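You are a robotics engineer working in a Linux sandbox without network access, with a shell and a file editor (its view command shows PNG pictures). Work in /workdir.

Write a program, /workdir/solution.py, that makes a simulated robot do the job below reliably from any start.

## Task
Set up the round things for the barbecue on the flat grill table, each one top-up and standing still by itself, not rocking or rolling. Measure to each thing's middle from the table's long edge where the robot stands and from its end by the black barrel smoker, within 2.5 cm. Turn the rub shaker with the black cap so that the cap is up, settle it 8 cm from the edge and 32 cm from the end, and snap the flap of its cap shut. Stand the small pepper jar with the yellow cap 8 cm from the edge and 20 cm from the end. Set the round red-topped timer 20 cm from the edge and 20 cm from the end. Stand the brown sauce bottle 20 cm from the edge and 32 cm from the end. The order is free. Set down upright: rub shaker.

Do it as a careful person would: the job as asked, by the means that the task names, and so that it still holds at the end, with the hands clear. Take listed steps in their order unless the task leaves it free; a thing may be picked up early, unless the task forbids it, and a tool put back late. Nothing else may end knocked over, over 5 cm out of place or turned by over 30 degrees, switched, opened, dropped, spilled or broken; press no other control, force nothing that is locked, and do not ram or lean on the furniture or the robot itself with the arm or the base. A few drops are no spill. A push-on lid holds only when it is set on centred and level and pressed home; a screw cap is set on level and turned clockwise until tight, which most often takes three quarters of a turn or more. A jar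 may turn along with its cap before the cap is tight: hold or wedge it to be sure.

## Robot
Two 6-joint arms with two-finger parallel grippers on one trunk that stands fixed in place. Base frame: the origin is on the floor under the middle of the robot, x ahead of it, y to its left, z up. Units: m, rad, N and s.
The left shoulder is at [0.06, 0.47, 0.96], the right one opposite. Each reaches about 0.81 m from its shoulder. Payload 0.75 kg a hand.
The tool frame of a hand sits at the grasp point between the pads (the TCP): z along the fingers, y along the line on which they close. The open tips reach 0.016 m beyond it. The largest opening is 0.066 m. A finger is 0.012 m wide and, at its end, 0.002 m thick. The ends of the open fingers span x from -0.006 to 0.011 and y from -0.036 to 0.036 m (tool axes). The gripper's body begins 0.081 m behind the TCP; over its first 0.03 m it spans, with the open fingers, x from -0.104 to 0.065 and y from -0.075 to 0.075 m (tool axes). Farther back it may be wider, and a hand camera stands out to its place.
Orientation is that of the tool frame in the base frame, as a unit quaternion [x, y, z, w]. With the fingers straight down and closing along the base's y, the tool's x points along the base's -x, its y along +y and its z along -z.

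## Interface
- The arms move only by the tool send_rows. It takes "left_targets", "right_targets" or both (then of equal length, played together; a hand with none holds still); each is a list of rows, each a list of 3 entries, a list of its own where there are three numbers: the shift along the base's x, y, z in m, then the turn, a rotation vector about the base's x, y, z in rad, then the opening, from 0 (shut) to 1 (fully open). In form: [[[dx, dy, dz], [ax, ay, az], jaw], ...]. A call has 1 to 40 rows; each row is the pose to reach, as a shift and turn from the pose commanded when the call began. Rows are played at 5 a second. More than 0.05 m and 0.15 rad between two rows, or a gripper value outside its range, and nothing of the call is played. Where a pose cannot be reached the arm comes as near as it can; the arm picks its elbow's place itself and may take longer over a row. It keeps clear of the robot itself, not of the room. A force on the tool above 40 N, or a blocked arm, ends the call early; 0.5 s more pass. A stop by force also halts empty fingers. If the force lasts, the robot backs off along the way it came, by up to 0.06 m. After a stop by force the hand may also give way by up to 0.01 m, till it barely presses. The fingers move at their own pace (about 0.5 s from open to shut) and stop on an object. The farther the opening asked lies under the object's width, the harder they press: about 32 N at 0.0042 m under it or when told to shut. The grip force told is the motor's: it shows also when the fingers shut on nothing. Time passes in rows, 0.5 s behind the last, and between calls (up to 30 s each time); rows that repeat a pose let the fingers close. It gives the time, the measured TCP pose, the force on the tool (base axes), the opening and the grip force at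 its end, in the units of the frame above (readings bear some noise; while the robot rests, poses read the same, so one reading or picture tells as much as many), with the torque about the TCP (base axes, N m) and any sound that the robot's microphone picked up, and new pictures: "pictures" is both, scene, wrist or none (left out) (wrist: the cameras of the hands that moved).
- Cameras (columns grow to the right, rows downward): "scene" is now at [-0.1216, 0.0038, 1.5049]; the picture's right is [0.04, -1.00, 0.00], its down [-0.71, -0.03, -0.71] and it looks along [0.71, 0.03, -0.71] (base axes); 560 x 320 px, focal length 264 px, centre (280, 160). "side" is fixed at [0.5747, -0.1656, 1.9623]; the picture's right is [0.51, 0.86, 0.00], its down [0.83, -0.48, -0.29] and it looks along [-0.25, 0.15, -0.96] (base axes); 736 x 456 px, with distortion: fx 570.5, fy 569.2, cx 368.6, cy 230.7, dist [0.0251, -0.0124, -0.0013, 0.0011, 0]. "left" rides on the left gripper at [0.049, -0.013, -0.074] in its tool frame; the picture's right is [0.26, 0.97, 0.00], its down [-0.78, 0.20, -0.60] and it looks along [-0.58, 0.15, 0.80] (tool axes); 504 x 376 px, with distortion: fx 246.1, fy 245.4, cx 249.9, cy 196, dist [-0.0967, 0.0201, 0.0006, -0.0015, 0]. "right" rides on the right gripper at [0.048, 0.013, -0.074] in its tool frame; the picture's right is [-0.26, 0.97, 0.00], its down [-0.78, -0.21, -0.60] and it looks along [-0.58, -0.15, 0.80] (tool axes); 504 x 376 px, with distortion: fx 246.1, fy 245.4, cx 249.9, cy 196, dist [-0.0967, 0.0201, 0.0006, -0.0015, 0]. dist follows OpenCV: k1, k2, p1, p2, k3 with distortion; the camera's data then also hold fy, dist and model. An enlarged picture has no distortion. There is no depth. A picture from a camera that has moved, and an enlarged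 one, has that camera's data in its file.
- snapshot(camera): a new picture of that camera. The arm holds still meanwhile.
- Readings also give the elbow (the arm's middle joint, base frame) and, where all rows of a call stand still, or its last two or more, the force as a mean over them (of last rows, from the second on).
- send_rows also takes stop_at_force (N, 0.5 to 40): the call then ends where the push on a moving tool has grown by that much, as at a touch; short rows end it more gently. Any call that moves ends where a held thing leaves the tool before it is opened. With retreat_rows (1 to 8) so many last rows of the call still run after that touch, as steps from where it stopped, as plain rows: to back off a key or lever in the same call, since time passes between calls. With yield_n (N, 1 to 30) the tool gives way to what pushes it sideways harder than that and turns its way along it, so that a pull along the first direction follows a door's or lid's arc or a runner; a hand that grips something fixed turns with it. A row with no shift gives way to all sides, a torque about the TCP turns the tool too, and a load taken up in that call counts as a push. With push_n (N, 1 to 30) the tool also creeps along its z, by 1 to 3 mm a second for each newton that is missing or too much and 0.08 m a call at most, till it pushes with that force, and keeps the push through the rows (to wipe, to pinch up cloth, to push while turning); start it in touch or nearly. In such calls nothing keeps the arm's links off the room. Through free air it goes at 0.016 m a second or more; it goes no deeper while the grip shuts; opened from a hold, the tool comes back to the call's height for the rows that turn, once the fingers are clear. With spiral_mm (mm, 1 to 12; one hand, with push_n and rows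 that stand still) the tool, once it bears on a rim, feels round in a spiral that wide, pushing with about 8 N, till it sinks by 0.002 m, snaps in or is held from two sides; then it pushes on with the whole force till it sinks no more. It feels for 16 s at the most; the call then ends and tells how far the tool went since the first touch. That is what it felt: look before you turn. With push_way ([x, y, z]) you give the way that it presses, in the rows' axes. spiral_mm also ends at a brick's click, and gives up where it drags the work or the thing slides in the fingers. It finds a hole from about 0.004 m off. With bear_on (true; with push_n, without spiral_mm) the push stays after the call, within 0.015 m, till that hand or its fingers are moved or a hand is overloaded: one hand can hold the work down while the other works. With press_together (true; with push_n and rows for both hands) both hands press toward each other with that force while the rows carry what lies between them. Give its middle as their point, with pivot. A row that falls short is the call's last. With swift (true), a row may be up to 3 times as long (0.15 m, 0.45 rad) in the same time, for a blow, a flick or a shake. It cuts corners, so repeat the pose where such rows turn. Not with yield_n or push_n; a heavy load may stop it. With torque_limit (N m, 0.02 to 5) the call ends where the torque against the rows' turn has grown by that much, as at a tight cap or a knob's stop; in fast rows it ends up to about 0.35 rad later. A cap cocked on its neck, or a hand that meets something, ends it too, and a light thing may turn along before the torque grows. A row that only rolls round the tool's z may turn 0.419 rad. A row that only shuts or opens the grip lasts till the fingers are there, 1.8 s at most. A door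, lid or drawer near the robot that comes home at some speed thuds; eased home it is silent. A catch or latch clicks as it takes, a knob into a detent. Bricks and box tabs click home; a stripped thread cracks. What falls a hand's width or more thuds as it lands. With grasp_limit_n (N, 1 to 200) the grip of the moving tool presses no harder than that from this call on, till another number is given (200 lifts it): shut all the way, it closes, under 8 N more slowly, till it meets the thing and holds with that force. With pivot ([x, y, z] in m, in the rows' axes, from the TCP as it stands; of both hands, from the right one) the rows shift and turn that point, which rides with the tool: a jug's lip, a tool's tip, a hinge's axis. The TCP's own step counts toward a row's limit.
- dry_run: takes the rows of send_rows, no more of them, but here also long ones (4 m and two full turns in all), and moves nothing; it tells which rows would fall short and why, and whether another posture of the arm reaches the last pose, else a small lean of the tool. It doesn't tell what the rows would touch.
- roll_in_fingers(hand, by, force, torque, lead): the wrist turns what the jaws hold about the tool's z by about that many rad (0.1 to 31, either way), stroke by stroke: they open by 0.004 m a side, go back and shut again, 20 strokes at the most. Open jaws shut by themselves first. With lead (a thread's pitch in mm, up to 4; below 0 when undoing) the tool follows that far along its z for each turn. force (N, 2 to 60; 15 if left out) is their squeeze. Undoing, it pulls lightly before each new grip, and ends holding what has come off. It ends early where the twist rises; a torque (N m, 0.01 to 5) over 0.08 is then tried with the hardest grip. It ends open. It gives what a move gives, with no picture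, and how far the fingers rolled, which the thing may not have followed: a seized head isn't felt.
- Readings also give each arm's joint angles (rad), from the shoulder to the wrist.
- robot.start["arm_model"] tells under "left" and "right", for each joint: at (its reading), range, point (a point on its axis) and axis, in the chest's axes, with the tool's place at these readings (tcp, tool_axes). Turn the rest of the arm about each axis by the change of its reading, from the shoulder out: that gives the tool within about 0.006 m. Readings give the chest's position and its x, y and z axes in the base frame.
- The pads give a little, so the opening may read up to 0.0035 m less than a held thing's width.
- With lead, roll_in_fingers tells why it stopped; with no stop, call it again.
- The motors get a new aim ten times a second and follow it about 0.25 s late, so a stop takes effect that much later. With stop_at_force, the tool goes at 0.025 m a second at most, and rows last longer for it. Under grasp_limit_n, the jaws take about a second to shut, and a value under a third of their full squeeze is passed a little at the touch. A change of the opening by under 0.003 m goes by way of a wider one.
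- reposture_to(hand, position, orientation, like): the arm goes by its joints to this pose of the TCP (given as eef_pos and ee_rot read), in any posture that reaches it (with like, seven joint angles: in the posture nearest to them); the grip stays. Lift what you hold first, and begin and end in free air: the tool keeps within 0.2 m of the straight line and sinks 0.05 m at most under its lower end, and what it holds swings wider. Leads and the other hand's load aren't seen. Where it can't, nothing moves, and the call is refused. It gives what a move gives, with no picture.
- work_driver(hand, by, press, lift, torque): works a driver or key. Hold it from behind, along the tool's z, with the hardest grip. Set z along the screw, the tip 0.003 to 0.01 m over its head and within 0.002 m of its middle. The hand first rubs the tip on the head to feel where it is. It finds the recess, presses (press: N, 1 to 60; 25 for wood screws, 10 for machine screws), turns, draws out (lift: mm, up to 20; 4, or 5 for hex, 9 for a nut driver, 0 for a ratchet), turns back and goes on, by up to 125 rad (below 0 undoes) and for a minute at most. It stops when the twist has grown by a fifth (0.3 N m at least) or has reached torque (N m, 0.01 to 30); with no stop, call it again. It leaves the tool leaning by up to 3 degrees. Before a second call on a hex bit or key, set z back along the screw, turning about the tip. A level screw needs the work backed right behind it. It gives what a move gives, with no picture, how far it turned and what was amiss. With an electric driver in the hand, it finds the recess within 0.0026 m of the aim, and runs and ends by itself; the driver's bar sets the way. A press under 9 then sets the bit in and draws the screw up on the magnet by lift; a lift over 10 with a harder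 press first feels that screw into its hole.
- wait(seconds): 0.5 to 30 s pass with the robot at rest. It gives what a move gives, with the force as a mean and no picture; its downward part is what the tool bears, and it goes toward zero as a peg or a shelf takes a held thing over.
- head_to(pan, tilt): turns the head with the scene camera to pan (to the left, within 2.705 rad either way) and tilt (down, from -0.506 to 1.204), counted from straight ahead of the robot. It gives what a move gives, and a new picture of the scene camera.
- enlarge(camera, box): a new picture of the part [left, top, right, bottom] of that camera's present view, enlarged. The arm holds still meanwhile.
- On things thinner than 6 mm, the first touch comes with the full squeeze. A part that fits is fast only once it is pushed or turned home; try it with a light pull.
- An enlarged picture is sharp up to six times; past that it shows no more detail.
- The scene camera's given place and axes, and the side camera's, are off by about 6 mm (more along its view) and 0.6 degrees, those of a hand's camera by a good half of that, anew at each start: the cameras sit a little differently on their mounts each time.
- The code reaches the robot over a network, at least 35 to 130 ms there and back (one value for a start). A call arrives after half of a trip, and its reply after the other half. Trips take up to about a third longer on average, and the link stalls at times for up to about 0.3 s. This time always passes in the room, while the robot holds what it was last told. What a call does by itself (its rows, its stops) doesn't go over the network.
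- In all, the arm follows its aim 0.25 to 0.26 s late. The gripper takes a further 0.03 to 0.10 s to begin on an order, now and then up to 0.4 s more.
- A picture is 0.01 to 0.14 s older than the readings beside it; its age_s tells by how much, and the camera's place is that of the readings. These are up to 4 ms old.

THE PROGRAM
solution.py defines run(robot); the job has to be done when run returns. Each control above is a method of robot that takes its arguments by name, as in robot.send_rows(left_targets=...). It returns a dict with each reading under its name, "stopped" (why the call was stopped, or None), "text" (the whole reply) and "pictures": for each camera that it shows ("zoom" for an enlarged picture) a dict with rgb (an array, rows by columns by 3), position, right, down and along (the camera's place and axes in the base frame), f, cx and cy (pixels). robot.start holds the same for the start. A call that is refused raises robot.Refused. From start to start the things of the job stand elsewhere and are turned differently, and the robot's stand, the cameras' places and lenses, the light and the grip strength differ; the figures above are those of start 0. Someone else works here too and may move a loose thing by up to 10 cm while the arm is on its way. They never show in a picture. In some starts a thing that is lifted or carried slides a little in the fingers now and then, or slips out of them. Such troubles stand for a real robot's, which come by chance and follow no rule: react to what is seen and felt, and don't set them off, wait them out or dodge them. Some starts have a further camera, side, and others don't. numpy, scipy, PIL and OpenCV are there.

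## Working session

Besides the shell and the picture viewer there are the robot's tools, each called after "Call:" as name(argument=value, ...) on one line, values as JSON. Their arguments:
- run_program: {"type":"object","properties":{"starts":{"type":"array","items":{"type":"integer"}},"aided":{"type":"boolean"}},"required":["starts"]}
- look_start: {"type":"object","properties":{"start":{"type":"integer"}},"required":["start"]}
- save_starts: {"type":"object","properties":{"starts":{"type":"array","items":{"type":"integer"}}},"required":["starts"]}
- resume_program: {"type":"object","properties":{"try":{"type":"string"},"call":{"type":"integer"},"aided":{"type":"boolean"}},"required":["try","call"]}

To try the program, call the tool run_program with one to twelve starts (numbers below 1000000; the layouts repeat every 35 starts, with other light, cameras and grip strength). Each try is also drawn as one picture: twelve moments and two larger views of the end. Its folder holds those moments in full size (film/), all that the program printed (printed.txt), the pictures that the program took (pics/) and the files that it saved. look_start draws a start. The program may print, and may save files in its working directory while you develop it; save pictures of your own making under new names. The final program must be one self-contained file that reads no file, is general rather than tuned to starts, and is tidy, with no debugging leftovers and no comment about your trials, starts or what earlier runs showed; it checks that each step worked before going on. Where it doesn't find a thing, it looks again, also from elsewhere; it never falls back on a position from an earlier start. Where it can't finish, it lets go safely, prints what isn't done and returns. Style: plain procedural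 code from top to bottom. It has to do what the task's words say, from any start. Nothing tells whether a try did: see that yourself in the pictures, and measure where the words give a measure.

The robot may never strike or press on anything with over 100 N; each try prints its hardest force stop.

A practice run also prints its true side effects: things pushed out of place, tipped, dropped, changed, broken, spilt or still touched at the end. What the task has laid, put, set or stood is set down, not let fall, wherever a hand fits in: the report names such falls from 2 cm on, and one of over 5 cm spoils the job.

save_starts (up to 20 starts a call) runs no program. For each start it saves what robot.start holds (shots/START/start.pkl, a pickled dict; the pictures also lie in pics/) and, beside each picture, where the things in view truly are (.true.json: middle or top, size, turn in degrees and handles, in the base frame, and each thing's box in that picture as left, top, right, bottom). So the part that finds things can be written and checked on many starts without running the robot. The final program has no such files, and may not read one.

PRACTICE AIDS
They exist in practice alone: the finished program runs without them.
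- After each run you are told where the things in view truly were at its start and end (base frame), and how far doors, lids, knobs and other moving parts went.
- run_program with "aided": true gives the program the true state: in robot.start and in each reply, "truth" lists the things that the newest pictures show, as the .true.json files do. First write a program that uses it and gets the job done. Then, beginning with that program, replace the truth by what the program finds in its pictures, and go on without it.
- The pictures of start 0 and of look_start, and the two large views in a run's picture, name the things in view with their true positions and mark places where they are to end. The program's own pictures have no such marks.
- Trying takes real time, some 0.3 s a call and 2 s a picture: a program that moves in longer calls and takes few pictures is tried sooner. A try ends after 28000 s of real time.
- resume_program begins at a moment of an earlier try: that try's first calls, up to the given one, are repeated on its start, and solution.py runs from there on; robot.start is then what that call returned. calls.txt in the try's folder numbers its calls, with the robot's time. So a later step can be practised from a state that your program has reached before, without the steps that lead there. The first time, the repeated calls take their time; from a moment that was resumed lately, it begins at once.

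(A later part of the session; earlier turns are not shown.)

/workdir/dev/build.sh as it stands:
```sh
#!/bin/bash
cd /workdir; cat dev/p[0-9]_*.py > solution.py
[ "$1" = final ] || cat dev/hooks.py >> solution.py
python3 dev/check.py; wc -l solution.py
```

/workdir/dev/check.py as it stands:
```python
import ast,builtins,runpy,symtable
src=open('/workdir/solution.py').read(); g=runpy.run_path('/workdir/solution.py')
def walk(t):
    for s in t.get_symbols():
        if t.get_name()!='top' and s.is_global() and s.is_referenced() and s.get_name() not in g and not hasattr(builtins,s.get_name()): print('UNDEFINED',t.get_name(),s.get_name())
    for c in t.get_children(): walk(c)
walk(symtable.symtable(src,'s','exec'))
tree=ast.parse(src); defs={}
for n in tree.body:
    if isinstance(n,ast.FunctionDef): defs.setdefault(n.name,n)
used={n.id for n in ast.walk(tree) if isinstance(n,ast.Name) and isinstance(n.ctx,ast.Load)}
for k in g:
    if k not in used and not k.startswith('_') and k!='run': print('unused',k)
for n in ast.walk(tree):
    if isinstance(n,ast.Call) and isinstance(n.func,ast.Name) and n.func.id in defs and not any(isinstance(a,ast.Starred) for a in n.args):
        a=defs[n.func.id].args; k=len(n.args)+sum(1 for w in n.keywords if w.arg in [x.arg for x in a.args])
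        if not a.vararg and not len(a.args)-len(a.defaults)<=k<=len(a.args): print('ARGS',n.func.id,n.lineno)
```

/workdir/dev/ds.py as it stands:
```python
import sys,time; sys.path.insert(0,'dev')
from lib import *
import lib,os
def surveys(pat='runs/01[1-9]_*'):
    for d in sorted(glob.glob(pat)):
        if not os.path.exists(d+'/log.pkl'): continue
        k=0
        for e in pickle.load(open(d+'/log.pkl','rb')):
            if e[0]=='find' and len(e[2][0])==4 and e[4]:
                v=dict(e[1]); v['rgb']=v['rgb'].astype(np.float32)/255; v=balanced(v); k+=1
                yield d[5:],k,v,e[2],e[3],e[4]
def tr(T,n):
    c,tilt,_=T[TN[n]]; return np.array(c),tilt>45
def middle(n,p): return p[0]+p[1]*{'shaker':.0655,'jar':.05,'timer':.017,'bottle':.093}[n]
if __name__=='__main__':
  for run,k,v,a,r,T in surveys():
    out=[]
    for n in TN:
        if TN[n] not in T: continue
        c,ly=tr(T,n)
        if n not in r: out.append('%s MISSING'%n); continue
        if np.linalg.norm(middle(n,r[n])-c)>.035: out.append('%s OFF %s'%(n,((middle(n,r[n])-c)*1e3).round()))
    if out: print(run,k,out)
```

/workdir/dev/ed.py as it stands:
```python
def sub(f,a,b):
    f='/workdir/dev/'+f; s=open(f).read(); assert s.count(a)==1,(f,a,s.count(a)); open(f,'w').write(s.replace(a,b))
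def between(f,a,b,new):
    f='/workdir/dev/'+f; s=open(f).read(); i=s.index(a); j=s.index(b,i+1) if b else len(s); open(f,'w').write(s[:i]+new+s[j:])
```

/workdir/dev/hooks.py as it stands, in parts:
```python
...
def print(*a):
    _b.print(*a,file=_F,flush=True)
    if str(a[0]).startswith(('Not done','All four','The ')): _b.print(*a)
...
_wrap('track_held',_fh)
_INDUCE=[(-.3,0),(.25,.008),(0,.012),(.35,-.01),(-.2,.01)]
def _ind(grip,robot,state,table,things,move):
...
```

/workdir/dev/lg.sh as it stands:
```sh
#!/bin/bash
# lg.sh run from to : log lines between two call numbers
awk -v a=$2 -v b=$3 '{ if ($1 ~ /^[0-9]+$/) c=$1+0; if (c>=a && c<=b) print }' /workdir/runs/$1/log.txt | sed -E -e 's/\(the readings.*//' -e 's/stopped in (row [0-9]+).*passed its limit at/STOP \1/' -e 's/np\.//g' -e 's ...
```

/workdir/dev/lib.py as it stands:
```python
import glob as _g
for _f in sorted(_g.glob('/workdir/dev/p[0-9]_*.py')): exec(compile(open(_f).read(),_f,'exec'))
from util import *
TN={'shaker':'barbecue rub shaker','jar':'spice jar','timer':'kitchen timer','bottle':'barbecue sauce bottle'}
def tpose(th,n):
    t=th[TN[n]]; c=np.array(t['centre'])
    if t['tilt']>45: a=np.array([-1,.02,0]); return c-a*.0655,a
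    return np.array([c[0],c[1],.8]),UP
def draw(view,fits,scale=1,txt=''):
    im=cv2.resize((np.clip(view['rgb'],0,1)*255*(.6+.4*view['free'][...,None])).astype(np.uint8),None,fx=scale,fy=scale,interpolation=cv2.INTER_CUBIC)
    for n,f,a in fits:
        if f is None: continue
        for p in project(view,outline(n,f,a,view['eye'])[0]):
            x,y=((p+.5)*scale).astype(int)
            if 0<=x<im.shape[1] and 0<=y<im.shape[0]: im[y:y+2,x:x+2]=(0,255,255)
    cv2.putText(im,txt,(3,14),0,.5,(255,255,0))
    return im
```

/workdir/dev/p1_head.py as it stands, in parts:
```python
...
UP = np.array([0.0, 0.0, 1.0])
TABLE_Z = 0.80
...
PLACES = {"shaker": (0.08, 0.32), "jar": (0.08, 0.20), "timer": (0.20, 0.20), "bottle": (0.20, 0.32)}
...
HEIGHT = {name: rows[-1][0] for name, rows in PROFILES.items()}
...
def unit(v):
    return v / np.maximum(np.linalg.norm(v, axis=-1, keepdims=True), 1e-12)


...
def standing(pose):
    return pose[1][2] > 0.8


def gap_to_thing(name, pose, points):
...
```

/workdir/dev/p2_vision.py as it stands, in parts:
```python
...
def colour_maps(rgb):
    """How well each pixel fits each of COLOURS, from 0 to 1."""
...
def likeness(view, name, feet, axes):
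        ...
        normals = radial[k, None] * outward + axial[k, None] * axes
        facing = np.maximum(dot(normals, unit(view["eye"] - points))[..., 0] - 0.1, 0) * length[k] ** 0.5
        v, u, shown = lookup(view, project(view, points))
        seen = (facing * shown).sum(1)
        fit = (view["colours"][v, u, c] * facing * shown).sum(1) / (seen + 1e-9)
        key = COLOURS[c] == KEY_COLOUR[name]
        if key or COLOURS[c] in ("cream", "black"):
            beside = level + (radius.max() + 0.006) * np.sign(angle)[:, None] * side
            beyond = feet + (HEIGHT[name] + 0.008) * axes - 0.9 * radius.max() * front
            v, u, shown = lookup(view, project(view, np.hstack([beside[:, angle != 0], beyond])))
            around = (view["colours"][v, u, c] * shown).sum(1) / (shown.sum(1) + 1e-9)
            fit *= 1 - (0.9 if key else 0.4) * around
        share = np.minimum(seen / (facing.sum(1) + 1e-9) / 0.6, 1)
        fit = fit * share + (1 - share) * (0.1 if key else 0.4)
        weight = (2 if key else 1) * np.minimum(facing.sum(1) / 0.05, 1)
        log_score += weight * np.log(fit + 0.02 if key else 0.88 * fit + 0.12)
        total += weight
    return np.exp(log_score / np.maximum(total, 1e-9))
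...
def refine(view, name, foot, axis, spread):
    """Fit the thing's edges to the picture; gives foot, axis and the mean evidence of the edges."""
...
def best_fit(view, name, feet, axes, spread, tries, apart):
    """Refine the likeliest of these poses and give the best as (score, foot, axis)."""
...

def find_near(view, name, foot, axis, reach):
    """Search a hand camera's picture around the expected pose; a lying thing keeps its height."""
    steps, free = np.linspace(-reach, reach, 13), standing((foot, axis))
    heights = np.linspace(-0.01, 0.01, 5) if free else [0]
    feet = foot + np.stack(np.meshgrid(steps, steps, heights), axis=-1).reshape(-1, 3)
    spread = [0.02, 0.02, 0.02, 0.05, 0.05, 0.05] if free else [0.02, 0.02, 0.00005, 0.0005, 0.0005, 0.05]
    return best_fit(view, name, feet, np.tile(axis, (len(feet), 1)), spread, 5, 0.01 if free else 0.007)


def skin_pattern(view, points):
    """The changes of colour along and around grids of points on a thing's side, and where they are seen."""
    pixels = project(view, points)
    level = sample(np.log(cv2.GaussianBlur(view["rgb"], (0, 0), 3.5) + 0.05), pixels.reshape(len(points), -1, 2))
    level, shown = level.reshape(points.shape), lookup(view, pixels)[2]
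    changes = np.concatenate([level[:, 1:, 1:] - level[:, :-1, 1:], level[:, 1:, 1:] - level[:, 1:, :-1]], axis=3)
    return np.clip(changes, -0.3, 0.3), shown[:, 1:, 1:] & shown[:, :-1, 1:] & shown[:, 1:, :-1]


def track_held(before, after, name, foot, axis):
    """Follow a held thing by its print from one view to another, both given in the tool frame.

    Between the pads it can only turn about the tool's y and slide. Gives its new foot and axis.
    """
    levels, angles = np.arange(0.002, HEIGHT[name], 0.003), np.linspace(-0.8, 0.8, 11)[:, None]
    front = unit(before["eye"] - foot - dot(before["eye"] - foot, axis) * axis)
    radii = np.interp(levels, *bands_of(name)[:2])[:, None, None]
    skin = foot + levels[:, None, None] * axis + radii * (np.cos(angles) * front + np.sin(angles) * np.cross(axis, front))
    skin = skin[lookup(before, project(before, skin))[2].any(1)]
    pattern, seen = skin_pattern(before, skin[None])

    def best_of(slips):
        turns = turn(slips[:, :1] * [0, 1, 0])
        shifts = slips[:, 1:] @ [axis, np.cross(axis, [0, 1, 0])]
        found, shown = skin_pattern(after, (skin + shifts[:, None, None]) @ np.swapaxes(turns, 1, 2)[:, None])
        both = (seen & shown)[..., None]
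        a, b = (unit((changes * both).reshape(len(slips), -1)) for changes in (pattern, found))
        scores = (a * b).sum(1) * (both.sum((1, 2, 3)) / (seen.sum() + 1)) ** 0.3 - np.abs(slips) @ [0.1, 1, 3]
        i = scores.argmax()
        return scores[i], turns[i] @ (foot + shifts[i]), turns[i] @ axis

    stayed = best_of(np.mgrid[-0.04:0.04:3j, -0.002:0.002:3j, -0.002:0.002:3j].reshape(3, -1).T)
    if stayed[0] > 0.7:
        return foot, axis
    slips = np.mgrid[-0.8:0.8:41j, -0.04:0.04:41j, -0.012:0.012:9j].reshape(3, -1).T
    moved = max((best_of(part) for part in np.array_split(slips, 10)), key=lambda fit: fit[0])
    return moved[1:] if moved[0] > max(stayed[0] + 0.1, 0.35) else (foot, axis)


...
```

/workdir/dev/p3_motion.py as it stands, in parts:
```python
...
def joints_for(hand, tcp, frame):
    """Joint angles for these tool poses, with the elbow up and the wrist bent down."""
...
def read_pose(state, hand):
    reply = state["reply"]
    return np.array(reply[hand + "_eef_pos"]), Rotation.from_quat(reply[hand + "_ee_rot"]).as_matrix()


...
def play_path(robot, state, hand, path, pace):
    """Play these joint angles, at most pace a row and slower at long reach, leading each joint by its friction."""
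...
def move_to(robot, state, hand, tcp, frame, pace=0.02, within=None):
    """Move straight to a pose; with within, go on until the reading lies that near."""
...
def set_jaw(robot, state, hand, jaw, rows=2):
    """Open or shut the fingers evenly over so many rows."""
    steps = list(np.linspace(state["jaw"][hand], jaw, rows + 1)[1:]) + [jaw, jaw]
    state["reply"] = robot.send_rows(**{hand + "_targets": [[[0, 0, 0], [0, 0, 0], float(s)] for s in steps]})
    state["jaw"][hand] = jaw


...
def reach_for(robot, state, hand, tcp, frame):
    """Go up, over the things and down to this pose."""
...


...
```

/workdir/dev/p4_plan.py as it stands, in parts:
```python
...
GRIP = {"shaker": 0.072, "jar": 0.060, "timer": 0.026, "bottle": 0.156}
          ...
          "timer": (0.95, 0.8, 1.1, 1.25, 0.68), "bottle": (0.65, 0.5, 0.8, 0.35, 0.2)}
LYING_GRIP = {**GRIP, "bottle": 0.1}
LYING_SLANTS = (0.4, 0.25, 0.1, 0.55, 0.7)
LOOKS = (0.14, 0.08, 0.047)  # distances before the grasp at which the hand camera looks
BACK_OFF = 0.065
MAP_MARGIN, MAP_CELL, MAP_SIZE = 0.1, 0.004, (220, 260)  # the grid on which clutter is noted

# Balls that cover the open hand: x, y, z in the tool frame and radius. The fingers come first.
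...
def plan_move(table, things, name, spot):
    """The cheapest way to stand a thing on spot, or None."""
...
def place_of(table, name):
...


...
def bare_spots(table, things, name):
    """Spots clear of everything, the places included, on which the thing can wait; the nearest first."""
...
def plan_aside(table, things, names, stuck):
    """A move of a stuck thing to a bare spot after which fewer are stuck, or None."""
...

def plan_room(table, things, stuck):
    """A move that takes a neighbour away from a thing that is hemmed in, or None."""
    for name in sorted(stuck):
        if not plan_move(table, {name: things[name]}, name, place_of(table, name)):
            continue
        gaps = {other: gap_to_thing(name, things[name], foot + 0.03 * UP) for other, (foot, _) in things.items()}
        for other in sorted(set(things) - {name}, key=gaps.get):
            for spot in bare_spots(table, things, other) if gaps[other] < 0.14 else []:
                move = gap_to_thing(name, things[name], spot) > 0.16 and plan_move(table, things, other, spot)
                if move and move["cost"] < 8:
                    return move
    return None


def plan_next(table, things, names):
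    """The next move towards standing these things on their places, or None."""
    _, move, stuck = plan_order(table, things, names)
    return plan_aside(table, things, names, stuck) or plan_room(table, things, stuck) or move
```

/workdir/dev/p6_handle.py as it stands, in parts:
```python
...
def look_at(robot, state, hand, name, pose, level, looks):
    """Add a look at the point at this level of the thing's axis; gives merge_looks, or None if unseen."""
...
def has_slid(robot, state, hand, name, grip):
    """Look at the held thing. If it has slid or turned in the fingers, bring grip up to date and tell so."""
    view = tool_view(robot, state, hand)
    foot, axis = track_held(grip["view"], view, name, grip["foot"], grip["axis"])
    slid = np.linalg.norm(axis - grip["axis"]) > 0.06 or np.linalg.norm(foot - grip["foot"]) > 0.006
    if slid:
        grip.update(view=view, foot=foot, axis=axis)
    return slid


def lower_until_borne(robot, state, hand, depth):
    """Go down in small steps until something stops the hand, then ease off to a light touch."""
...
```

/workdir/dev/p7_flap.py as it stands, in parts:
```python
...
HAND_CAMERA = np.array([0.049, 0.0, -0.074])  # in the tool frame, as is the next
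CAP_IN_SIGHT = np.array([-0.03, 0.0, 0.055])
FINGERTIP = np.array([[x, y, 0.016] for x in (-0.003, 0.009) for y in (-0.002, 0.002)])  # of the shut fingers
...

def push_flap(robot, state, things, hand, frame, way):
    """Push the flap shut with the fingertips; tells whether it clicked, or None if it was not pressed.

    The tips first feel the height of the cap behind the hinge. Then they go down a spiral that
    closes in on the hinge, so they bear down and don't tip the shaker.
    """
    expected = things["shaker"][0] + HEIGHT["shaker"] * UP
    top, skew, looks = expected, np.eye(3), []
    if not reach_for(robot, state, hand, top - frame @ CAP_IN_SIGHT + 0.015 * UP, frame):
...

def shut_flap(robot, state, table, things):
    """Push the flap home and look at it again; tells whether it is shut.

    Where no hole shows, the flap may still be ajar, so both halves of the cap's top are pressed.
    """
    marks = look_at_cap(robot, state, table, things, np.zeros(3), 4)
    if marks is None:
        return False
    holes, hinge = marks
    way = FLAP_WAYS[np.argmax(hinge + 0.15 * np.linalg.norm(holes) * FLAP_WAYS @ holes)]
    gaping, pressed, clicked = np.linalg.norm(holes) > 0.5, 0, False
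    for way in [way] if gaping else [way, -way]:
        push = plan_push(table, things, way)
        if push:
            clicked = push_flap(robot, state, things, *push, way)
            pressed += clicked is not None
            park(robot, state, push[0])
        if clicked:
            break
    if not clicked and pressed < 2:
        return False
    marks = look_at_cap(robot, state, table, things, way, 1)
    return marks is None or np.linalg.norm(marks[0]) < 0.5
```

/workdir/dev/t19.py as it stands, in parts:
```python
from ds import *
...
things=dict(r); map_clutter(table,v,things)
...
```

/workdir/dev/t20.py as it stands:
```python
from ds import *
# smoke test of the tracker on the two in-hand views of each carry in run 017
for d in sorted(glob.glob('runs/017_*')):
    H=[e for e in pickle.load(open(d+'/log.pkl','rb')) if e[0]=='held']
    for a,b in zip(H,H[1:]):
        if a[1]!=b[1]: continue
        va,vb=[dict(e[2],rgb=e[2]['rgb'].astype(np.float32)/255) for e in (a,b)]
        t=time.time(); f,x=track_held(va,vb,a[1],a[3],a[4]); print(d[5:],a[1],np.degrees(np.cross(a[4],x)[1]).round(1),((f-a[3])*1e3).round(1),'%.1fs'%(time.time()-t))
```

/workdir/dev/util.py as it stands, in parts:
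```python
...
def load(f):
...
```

View /workdir/dev/m.png

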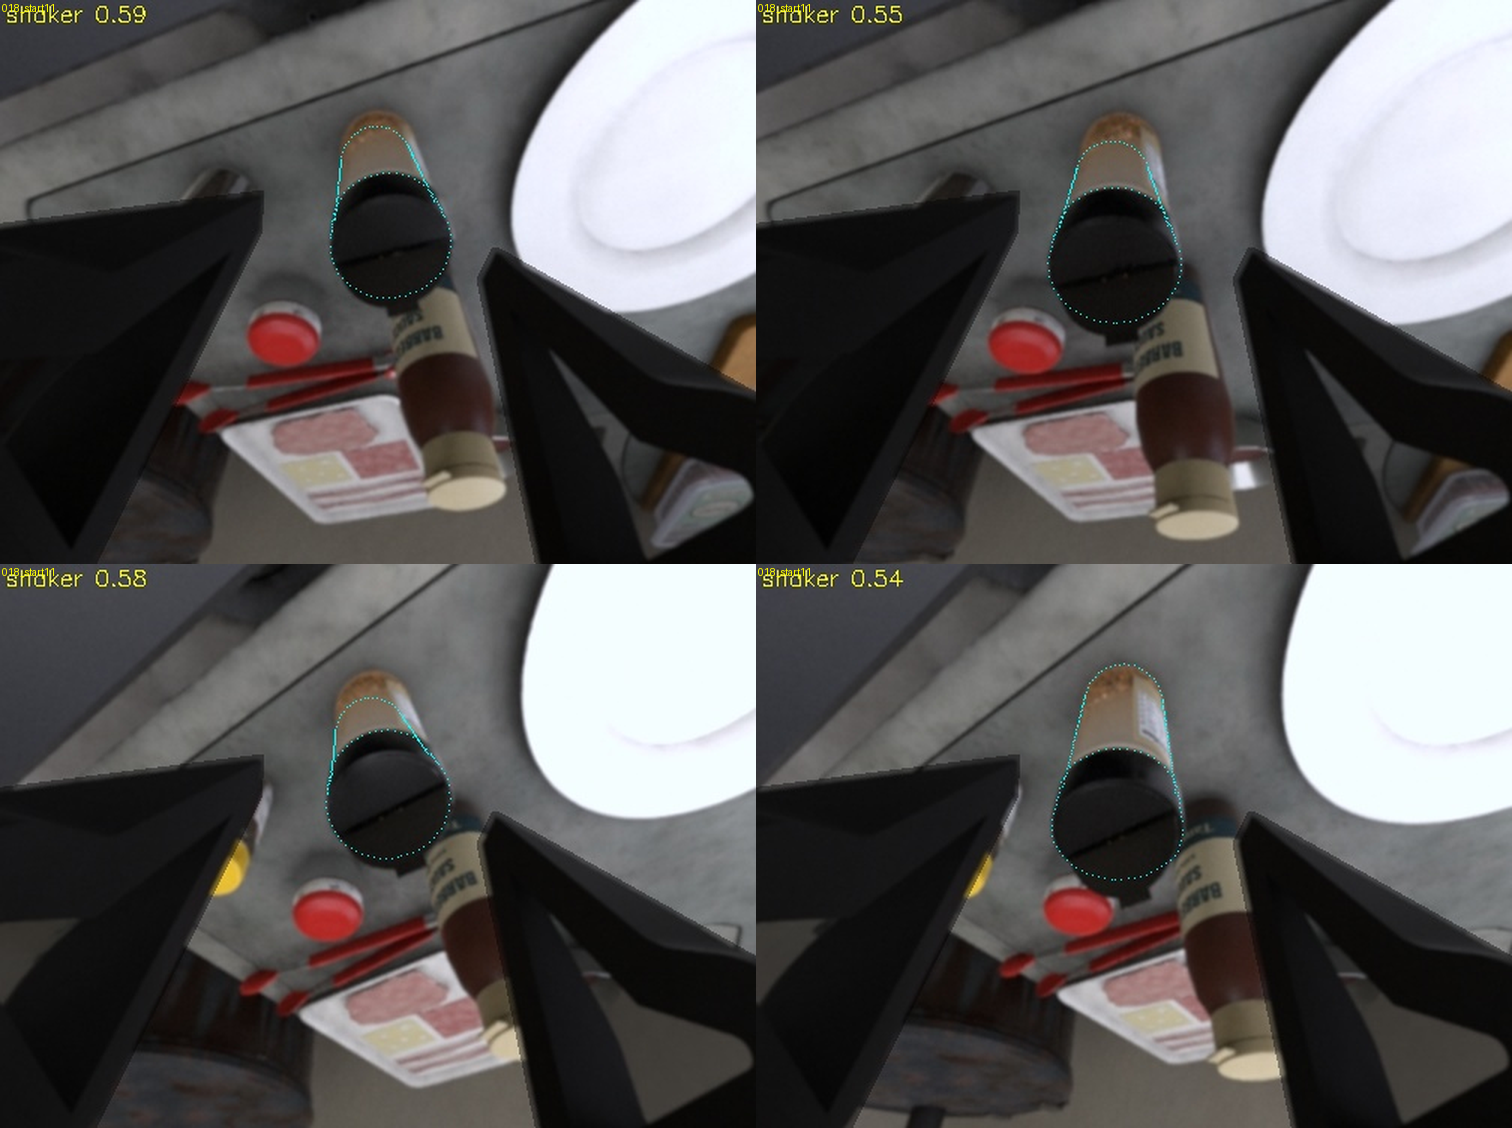

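```bash
cd /workdir; cat > dev/t21.py <<'E'
from ds import *
# re-fit logged wrist views of standing things; consistency of the seen axis within a series of looks
tag=sys.argv[1]; out=[]
for pat in sys.argv[2:]:
  for d in sorted(glob.glob('runs/'+pat)):
    if not os.path.exists(d+'/log.pkl'): continue
    for i,e in enumerate(pickle.load(open(d+'/log.pkl','rb'))):
        if e[0]!='near' or e[4][2]<.8: continue
        v=dict(e[2]); v['rgb']=v['rgb'].astype(np.float32)/255; v['colours']=colour_maps(v['rgb'])
        t=time.time(); r=find_near(v,e[1],e[3],e[4],e[5]); out.append((d[5:],i,e[1],e[5],r,time.time()-t))
pickle.dump(out,open('/tmp/near_%s.pkl'%tag,'wb'))
for n in PLACES:
    dv=[(np.degrees(np.linalg.norm(a[4][2]-b[4][2])),a[0],a[1]) for a,b in zip(out,out[1:]) if a[2]==b[2]==n and b[3]==.01 and a[0]==b[0]]
    x=np.array([q[0] for q in dv]); s=np.array([a[4][0] for a in out if a[2]==n])
    print(n,len(x),'axis jump deg 50/90/100',np.percentile(x,[50,90,100]).round(1),'score 0/10/50',np.percentile(s,[0,10,50]).round(2),[(q[1],q[2]) for q in dv if q[0]>2.5])
print('time %.2f'%np.mean([a[5] for a in out]))
E
timeout 280 python3 dev/t21.py a '01[678]_*' &
cp -r dev /tmp/dev0; sleep 3; cd dev; python3 - <<'E'
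from ed import *
sub('p2_vision.py','''            beyond = feet + (HEIGHT[name] + 0.008) * axes - 0.9 * radius.max() * front
''','''            beyond = np.hstack([feet + (HEIGHT[name] + 0.008) * axes - 0.9 * radius.max() * front,
                                np.repeat(feet - 0.004 * axes + (radius.max() + 0.005) * front, 3 * key, axis=1)])
''')
between('p2_vision.py','def find_near(','def skin_pattern(','''def find_near(view, name, foot, axis, reach):
    """Search a hand camera's picture around the expected pose; a lying thing keeps its height."""
    steps, free = np.linspace(-reach, reach, 13), standing((foot, axis))
    heights, leans = (np.linspace(-0.01, 0.01, 5), (-2 * reach, 0, 2 * reach)) if free else ([0], [0])
    grid = np.stack(np.meshgrid(steps, steps, heights, leans, leans), axis=-1).reshape(-1, 5)
    axes = unit(axis + np.c_[grid[:, 3:], np.zeros(len(grid))])
    feet = foot + grid[:, :3] + 0.7 * HEIGHT[name] * (axis - axes)
    spread = [0.02, 0.02, 0.02, 0.05, 0.05, 0.05] if free else [0.02, 0.02, 0.00005, 0.0005, 0.0005, 0.05]
    return best_fit(view, name, feet, axes, spread, 6, 0.01 if free else 0.007)


''')
E
cd ..; timeout 500 python3 dev/t21.py b '01[678]_*'; wait
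```

```text
shaker 25 axis jump deg 50/90/100 [1.1 4.4 9.7] score 0/10/50 [0.22 0.33 0.53] [('016_start7', 22), ('016_start7', 37), ('017_start5', 26), ('018_start10', 39), ('018_start11', 44), ('018_start11', 48)]
jar 26 axis jump deg 50/90/100 [1.1 4.3 6.3] score 0/10/50 [0.42 0.5  0.57] [('016_start12', 5), ('016_start4', 2), ('016_start7', 6), ('017_start3', 7), ('017_start3', 8)]
timer 27 axis jump deg 50/90/100 [0.7 1.3 2.4] score 0/10/50 [0.15 0.54 0.6 ] []
bottle 36 axis jump deg 50/90/100 [0.6 1.2 2.6] score 0/10/50 [0.38 0.41 0.52] [('016_start12', 10)]
time 0.31
shaker 25 axis jump deg 50/90/100 [0.5 5.9 7.9] score 0/10/50 [0.22 0.33 0.53] [('016_start1', 28), ('016_start7', 21), ('016_start7', 22), ('016_start7', 30), ('016_start7', 37), ('017_start10', 38), ('018_start10', 39)]
jar 26 axis jump deg 50/90/100 [ 1.2  4.9 15. ] score 0/10/50 [0.44 0.5  0.57] [('016_start4', 1), ('016_start4', 2), ('016_start6', 9), ('016_start7', 6), ('017_start3', 7), ('017_start3', 8)]
timer 27 axis jump deg 50/90/100 [0.6 1.6 2.9] score 0/10/50 [0.15 0.54 0.6 ] [('016_start1', 1), ('016_start4', 5)]
bottle 36 axis jump deg 50/90/100 [0.6 1.3 9.4] score 0/10/50 [0.38 0.41 0.52] [('018_start11', 31)]
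time 0.48
```

```bash
cd /workdir; cp /tmp/dev0/p2_vision.py dev/p2_vision.py; cd dev; python3 - <<'E'
from ed import *
between('p7_flap.py','def push_flap(','def shut_flap(','''def along_sight(point, frame, height):
    """The point moved to this height along the hand camera's line of sight, in which a fit is least sure."""
    sight = frame @ (CAP_IN_SIGHT - HAND_CAMERA)
    return point + sight * (height - point[2]) / sight[2]


def push_flap(robot, state, things, hand, frame, way, reaches):
    """Push the flap shut with the fingertips; tells whether it clicked, or None if it was not pressed.

    The tips first feel the height of the cap behind the hinge. Then they go down a spiral that closes
    in on the hinge, so they bear down and don't tip the shaker, once for each of reaches until it clicks.
    """
    top, skew, looks = things["shaker"][0] + HEIGHT["shaker"] * UP, np.eye(3), []
    if not reach_for(robot, state, hand, top - frame @ CAP_IN_SIGHT + 0.015 * UP, frame):
        return None
    for above in (0.015, 0.0):
        move_to(robot, state, hand, top - frame @ CAP_IN_SIGHT + above * UP, skew @ frame, within=0.006)
        merged = look_at(robot, state, hand, "shaker", things["shaker"], HEIGHT["shaker"], looks)
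        if merged is None:
            return None
        top, skew = along_sight(merged[0], frame, TABLE_Z + HEIGHT["shaker"]), merged[1]
    set_jaw(robot, state, hand, 0.0)
    corners, frame = FINGERTIP @ frame.T, skew @ frame
    tip = np.append(corners.mean(0)[:2], corners[:, 2].min())
    state["heard"] = ""
    pressed = (move_to(robot, state, hand, top - tip - 0.013 * way + 0.04 * UP, frame, 0.008, within=0.003)
               and move_to(robot, state, hand, top - tip - 0.013 * way + 0.014 * UP, frame, 0.006)
               and lower_until_borne(robot, state, hand, 0.036))
    top = along_sight(top, frame, (read_pose(state, hand)[0] + tip)[2])
    angles = np.linspace(2.0, 0.3, 12)[:, None]
    spiral = np.minimum(0.0155 + 0.008 * angles, 0.027) * (np.cos(angles) * way + np.sin(angles) * UP)
    for reach in reaches:
        if not pressed or "click" in state["heard"]:
            break
        tcps = top - tip + (reach - np.ptp(corners @ way) / 2) * way + spiral
        pressed = (move_to(robot, state, hand, tcps[0], frame, 0.005, within=0.002)
                   and play_path(robot, state, hand, joints_for(hand, tcps, frame), 0.003)
                   and lower_until_borne(robot, state, hand, 0.02))
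    move_to(robot, state, hand, read_pose(state, hand)[0] + 0.06 * UP, frame, 0.01)
    set_jaw(robot, state, hand, 1.0)
    return "click" in state["heard"] or (False if pressed else None)


''')
sub('p7_flap.py','push_flap(robot, state, things, *push, way)','push_flap(robot, state, things, *push, way, (0.002, 0.009) if gaping else (0.0,))')
E
cd ..; cat > dev/t22.py <<'E'
from ds import *
def rel(f0,x0,f,x): return 'turn %5.1f slide %5.1f aside %5.1f'%(np.degrees(np.cross(x0,x)[1]),1e3*(f@x-f0@x0),1e3*(np.cross(f,x)[1]-np.cross(f0,x0)[1]))
for d in sorted(glob.glob('runs/018_*')):
    for e in pickle.load(open(d+'/log.pkl','rb')):
        if e[0]!='held' or e[7] is None: continue
        va,vb=[dict(v,rgb=v['rgb'].astype(np.float32)/255) for v in e[2:4]]
        for v in (va,vb): v['colours']=colour_maps(v['rgb'])
        n,f0,x0=e[1],e[4],e[5]; f,x=track_held(va,vb,n,f0,x0)
        print(d[5:],e[6],n,'true',rel(f0,x0,*e[7]),'| track',rel(f0,x0,f,x))
        sp=[0.01, 0.002, 0.01, 0.03, 0.1, 0.03]
        r=refine(vb,n,f,x,sp); r2=refine(vb,n,*e[7],sp); r3=refine(vb,n,f0,x0,sp)
        print('     refine(track)',rel(f0,x0,*r[:2]),'%.2f'%r[2],'| (true)',rel(f0,x0,*r2[:2]),'%.2f'%r2[2],'| (stay)',rel(f0,x0,*r3[:2]),'%.2f'%r3[2])
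E
timeout 300 python3 dev/t22.py
```

```text
018_start10 26 timer true turn  17.1 slide  -1.7 aside   0.9 | track turn   0.0 slide   0.0 aside   0.0
     refine(track) turn  13.5 slide  -1.6 aside  -0.2 0.19 | (true) turn  19.5 slide  -2.7 aside   0.8 0.27 | (stay) turn  13.5 slide  -1.6 aside  -0.2 0.19
018_start10 62 jar true turn -14.0 slide  -9.8 aside   1.4 | track turn -15.8 slide  -6.0 aside   0.0
     refine(track) turn -14.7 slide  -8.1 aside   0.3 0.35 | (true) turn -14.7 slide  -8.1 aside   0.3 0.34 | (stay) turn -12.3 slide  -0.8 aside   1.5 0.16
018_start10 101 bottle true turn   0.1 slide -13.6 aside  -0.8 | track turn  13.6 slide -12.0 aside  -3.0
     refine(track) turn   3.0 slide -15.1 aside   0.8 0.30 | (true) turn   2.0 slide -14.8 aside   1.2 0.31 | (stay) turn   6.8 slide   3.9 aside  -5.8 0.11
018_start10 131 bottle true turn -19.4 slide   8.8 aside   1.4 | track turn  -9.1 slide  12.0 aside   3.0
     refine(track) turn -18.6 slide   8.8 aside   2.9 0.22 | (true) turn -20.5 slide   9.6 aside   2.2 0.20 | (stay) turn -14.5 slide   6.7 aside   0.4 0.17
018_start10 162 shaker true turn  11.3 slide  -7.3 aside  -0.1 | track turn  11.4 slide  -6.0 aside  -0.0
     refine(track) turn   6.1 slide  -5.1 aside  -2.3 0.39 | (true) turn   6.1 slide  -5.1 aside  -2.3 0.39 | (stay) turn   3.2 slide  -3.9 aside  -4.6 0.34
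018_start11 29 timer true turn  17.4 slide  -1.8 aside   1.9 | track turn  15.8 slide   2.0 aside  -3.0
     refine(track) turn  20.0 slide   1.9 aside  -6.3 0.21 | (true) turn  19.2 slide   0.9 aside   0.1 0.20 | (stay) turn  -9.3 slide  -1.9 aside  -8.0 0.17
018_start11 68 jar true turn -14.2 slide  -8.4 aside   0.2 | track turn -13.6 slide  -4.0 aside   3.0
     refine(track) turn -14.3 slide  -6.3 aside   0.2 0.29 | (true) turn -14.4 slide  -6.4 aside   0.2 0.29 | (stay) turn -11.1 slide  -6.4 aside  -2.5 0.20
018_start11 106 jar true turn  -0.3 slide -12.7 aside   0.4 | track turn  -2.3 slide -10.0 aside   0.0
     refine(track) turn   0.9 slide -11.8 aside  -0.3 0.29 | (true) turn   1.3 slide -11.9 aside  -0.2 0.30 | (stay) turn   3.1 slide   4.3 aside   0.0 0.09
018_start11 146 shaker true turn -19.4 slide  10.4 aside   0.2 | track turn -15.8 slide  -2.0 aside   6.0
     refine(track) turn -16.2 slide  -1.4 aside  -0.1 0.36 | (true) turn -18.1 slide  14.5 aside   2.0 0.23 | (stay) turn -12.4 slide   0.7 aside  -5.0 0.30
018_start11 181 bottle true turn  11.2 slide  -9.7 aside  -1.5 | track turn   4.6 slide  -8.0 aside  -0.0
     refine(track) turn  12.3 slide -10.0 aside  -2.1 0.27 | (true) turn  12.3 slide -10.0 aside  -2.1 0.27 | (stay) turn  12.2 slide  -3.4 aside  -2.6 0.14
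```

```bash
cd /workdir/dev; python3 - <<'E'
from ed import *
sub('p2_vision.py','''    return moved[1:] if moved[0] > max(stayed[0] + 0.1, 0.35) else (foot, axis)
''','''    _, foot, axis = moved if moved[0] > max(stayed[0] + 0.1, 0.3) else stayed
    foot, axis, _ = refine(after, name, foot, axis, [0.01, 0.002, 0.01, 0.03, 0.1, 0.03])
    return foot * [1, 0, 1], unit(axis * [1, 0, 1])
''')
sub('p6_handle.py','''    slid = np.linalg.norm(axis - grip["axis"]) > 0.06 or np.linalg.norm(foot - grip["foot"]) > 0.006
''','''    slid = np.linalg.norm(axis - grip["axis"]) > 0.1 or abs(foot @ axis - grip["foot"] @ grip["axis"]) > 0.007
''')
sub('hooks.py','_INDUCE=[(-.3,0),(.25,.008),(0,.012),(.35,-.01),(-.2,.01)]','_INDUCE=[]')
E
cd ..; sed -i "s/^        t=time.time(); f,x=track_held/        for v in (va,vb): v['colours']=colour_maps(v['rgb'])\n        t=time.time(); f,x=track_held/" dev/t20.py; timeout 200 python3 dev/t20.py | grep -v ' 0.0 \[0. 0. 0.\]'; timeout 200 python3 dev/t22.py | grep track' turn'; W=140 dev/lg.sh 018_start10 96 104 | cut -c1-140;  W=140 dev/lg.sh 018_start10 126 134 | cut -c1-140
```

```text
017_start10 shaker -3.8 [-3.9  0.   5.9] 1.8s
017_start10 shaker -16.5 [-10.    0.   20.2] 1.8s
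017_start3 jar -0.4 [ 1.2 -0.   0.3] 1.5s
017_start3 shaker -8.8 [ 1.7 -0.  11.4] 1.7s
017_start3 bottle 0.4 [ 2.   0.  -0.4] 1.4s
017_start5 bottle -1.6 [0.3 0.  3.9] 1.4s
018_start10 26 timer true turn  17.1 slide  -1.7 aside   0.9 | track turn  18.2 slide  -2.1 aside   1.0
018_start10 62 jar true turn -14.0 slide  -9.8 aside   1.4 | track turn -14.7 slide  -8.1 aside   0.3
018_start10 101 bottle true turn   0.1 slide -13.6 aside  -0.8 | track turn   3.0 slide -15.1 aside   0.8
018_start10 131 bottle true turn -19.4 slide   8.8 aside   1.4 | track turn -18.6 slide   8.7 aside   2.9
018_start10 162 shaker true turn  11.3 slide  -7.3 aside  -0.1 | track turn   6.1 slide  -5.0 aside  -2.3
018_start11 29 timer true turn  17.4 slide  -1.8 aside   1.9 | track turn  20.0 slide   1.9 aside  -6.3
018_start11 68 jar true turn -14.2 slide  -8.4 aside   0.2 | track turn -14.3 slide  -6.3 aside   0.2
018_start11 106 jar true turn  -0.3 slide -12.7 aside   0.4 | track turn   0.9 slide -11.8 aside  -0.3
018_start11 146 shaker true turn -19.4 slide  10.4 aside   0.2 | track turn -16.2 slide  -1.5 aside  -0.1
018_start11 181 bottle true turn  11.2 slide  -9.7 aside  -1.5 | track turn  12.3 slide  -9.6 aside  -2.1
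96 mv l [0.5466 0.0636 0.965 ] err [-2.9 -1.7 0.8] lat -3.3 0.4deg F [2.6, -1.8, 0.6] w 0.066 
 TRUTH sauce bottle ((0.549, 0.066, 0.894), 2
97 jaw 0.0 0.0524 [0.5466 0.0633 0.9658] 20.4 
INDUCED turn 0.1 slide -13.6 aside -0.8
TAKE (([123.3, 0. , 95.6]), ([-4.4, -0.9, -4.1]), ([0.7, 2.3, -0.2]))
 TRUTH sauce bottle ((0.55, 0.067, 0.906), 2
99 mv l [0.5483 0.0636 0.9777] err [1.7 0.3 -13.1] lat 1.7 1.3deg F [1.1, -1.4, -13.2] w 0.0524 
 TRUTH sauce bottle ((0.548, 0.065, 0.918), 1
100 mv l [0.5461 0.0632 0.9894] err [-0.5 -0.1 -1.4] lat -0.4 0.5deg F [14.3, -11.1, -7.5] w 0.0524 
101 held bottle turn 13.6 slide -12.0 aside -3.0
SLID
 TRUTH sauce bottle ((0.552, 0.064, 0.941), 1
102 mv l [0.5497 0.0634 1.0117] err [3.5 0.1 2. ] lat 2.7 0.4deg F [-0.6, -0.3, -14.0] w 0.0524 
 TRUTH sauce bottle ((0.533, -0.017, 0.893), 0
103 mv l [0.5246 -0.0254 1.0249] err [131.4 81.7 18.6] lat 147.5 9.4deg F [3.0, -3.8, -0.4] w 0.0 stopped in row 12 (left hand): the held th
CARRY False
104 mv l [0.4879 0.0149 1.0581] err [0.6 0.5 -2.1] lat 0.8 0.3deg F [14.8, -15.4, 3.0] w 0.0 
126 jaw 0.0 0.0616 [0.533 -0.0162 0.9416] 20.5 
INDUCED turn -19.4 slide 8.8 aside 1.4
TAKE (([122.8, -0. , 94.3]), ([-1.9, 2.3, -4.7]), ([0.4, 2.9, -0. ]))
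 TRUTH sauce bottle ((0.528, -0.02, 0.908), 1
128 mv l [0.5295 -0.0174 0.9551] err [-2.6 -2.1 -11.1] lat -3.3 1.0deg F [1.3, -2.3, -5.6] w 0.0616 
 TRUTH sauce bottle ((0.531, -0.017, 0.907), 1
129 mv l [0.5334 -0.0144 0.9548] err [1.3 0.9 -11.4] lat 1.6 0.9deg F [12.4, -14.1, -8.9] w 0.0616 
 TRUTH sauce bottle ((0.531, -0.019, 0.908), 1
130 mv l [0.5305 -0.0142 0.9444] err [-1.6 1.1 -21.8] lat -0.5 2.1deg F [21.4, -20.5, -13.9] w 0.0619 
 TRUTH sauce bottle ((0.531, -0.019, 0.903), 1
131 held bottle turn -9.1 slide 12.0 aside 3.0
SLID
CARRY False
 TRUTH sauce bottle ((0.529, -0.017, 0.894), 2
132 mv l [0.5324 -0.0161 0.9423] err [1.9 -1.9 1.9] lat 0.3 1.0deg F [16.2, -14.8, 10.2] w 0.0616 
 TRUTH sauce bottle ((0.528, -0.014, 0.894), 1
133 mv l [0.5304 -0.0126 0.9415] err [-0.1 1.6 3.2] lat 0.9 0.5deg F [17.2, -17.0, 11.7] w 0.0616 
 TRUTH sauce bottle ((0.529, -0.017, 0.894), 2
134 mv l [0.5314 -0.0169 0.9423] err [0.9 -2.7 4.8] lat -1.0 0.8deg F [-5.4, 7.7, 12.2] w 0.0616 
 TRUTH sauce bottle ((0.528, -0.016, 0.894), 2
 borne True
 TRUTH sauce bottle ((0.527, -0.014, 0.893), 0
```

```bash
cd /workdir/dev; python3 - <<'E'
from ed import *
sub('p4_plan.py','LYING_SLANTS = (0.4, 0.25, 0.1, 0.55, 0.7)','LYING_SLANTS = (0.4, 0.25, 0.1, 0.55, 0.7, 0.85)')
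sub('p4_plan.py','LYING_GRIP = {**GRIP, "bottle": 0.1}','LYING_GRIP = {"shaker": 0.072, "jar": 0.064, "timer": 0.036, "bottle": 0.1}')
between('p4_plan.py','def plan_room(','def plan_next(','''def can_move(table, things, name):
    moves = (plan_move(table, things, name, spot) for spot in [place_of(table, name)] + bare_spots(table, things, name))
    return any(move and move["cost"] < AWKWARD for move in moves)


def plan_room(table, things, name):
    """A move that takes a neighbour out of the way of a thing that is hemmed in, or None."""
    others = sorted(set(things) - {name})
    for blockers in itertools.chain(*(itertools.combinations(others, count) for count in (1, 2, 3))):
        rest = {other: pose for other, pose in things.items() if other not in blockers}
        for other in blockers if can_move(table, rest, name) else []:
            for spot in bare_spots(table, things, other):
                move = gap_to_thing(name, things[name], spot) > 0.13 and plan_move(table, things, other, spot)
                if move and move["cost"] < AWKWARD and can_move(table, {**rest, other: (spot, UP)}, name):
                    return move
    return None


''')
sub('p4_plan.py','''    return plan_aside(table, things, names, stuck) or plan_room(table, things, stuck) or move
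''','''    if stuck:
        return plan_aside(table, things, names, stuck) or plan_room(table, things, min(stuck)) or move
    return move
''')
sub('p4_plan.py','BACK_OFF = 0.065\n','BACK_OFF = 0.065\nAWKWARD = 12  # cost of a move that is hardly worth trying\n')
E
./build.sh; cd ..; timeout 570 python3 dev/t19.py
```

```text
1477 solution.py
   ['shaker'] bottle left 0.8 [0.36 0.31] 2.3s
   ['bottle', 'shaker'] shaker left 0.7 [0.08 0.32] 2.3s
   ['bottle'] bottle left 0.5 [0.2  0.32] 0.9s
  end [] 0.0s
shaker [ 0.6 -0.8  0. ]
   ['shaker'] bottle right 0.4 [0.25 0.36] 2.2s
   ['shaker', 'bottle'] shaker left 13.7 [0.08 0.32] 0.8s
   ['bottle'] bottle right 0.4 [0.2  0.32] 0.5s
  end [] 0.0s
jar [-0.3  1.   0. ]
  end ['jar'] 3.8s
timer [0.7 0.7 0. ]
   ['timer'] bottle left 0.5 [0.36 0.47] 5.6s
   ['timer', 'bottle'] timer left 18.7 [0.2 0.2] 1.4s
   ['bottle'] bottle left 0.4 [0.2  0.32] 0.4s
  end [] 0.0s
bottle [ 1.  -0.1  0. ]
  end ['bottle'] 2.7s
shaker [-0.6  0.8  0. ]
  end ['shaker'] 4.2s
jar [ 0.8 -0.6  0. ]
   ['jar'] jar right 11.3 [0.08 0.2 ] 0.1s
  end [] 0.0s
timer [0.9 0.5 0. ]
  end ['timer'] 7.0s
bottle [0.1 1.  0. ]
   ['bottle'] bottle left 1.6 [0.2  0.32] 1.0s
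  end [] 0.0s
shaker [0.3 1.  0. ]
   ['shaker'] shaker left 8.4 [0.08 0.32] 0.9s
  end [] 0.0s
jar [-0.9  0.4  0. ]
  end ['jar'] 5.0s
timer [ 1.  -0.3  0. ]
   ['timer'] timer right 9.1 [0.2 0.2] 0.1s
  end [] 0.0s
bottle [-0.9  0.5  0. ]
   ['bottle'] shaker right 3.2 [0.08 0.09] 1.9s
   ['shaker', 'bottle'] bottle left 2.9 [0.2  0.32] 1.0s
   ['shaker'] shaker right 3.2 [0.08 0.32] 0.3s
  end [] 0.0s
shaker [0.6 0.8 0. ]
   ['shaker'] shaker left 4.2 [0.08 0.32] 0.5s
  end [] 0.0s
jar [ 0.5 -0.9  0. ]
   ['jar'] jar right 1.0 [0.08 0.2 ] 0.2s
  end [] 0.0s
```

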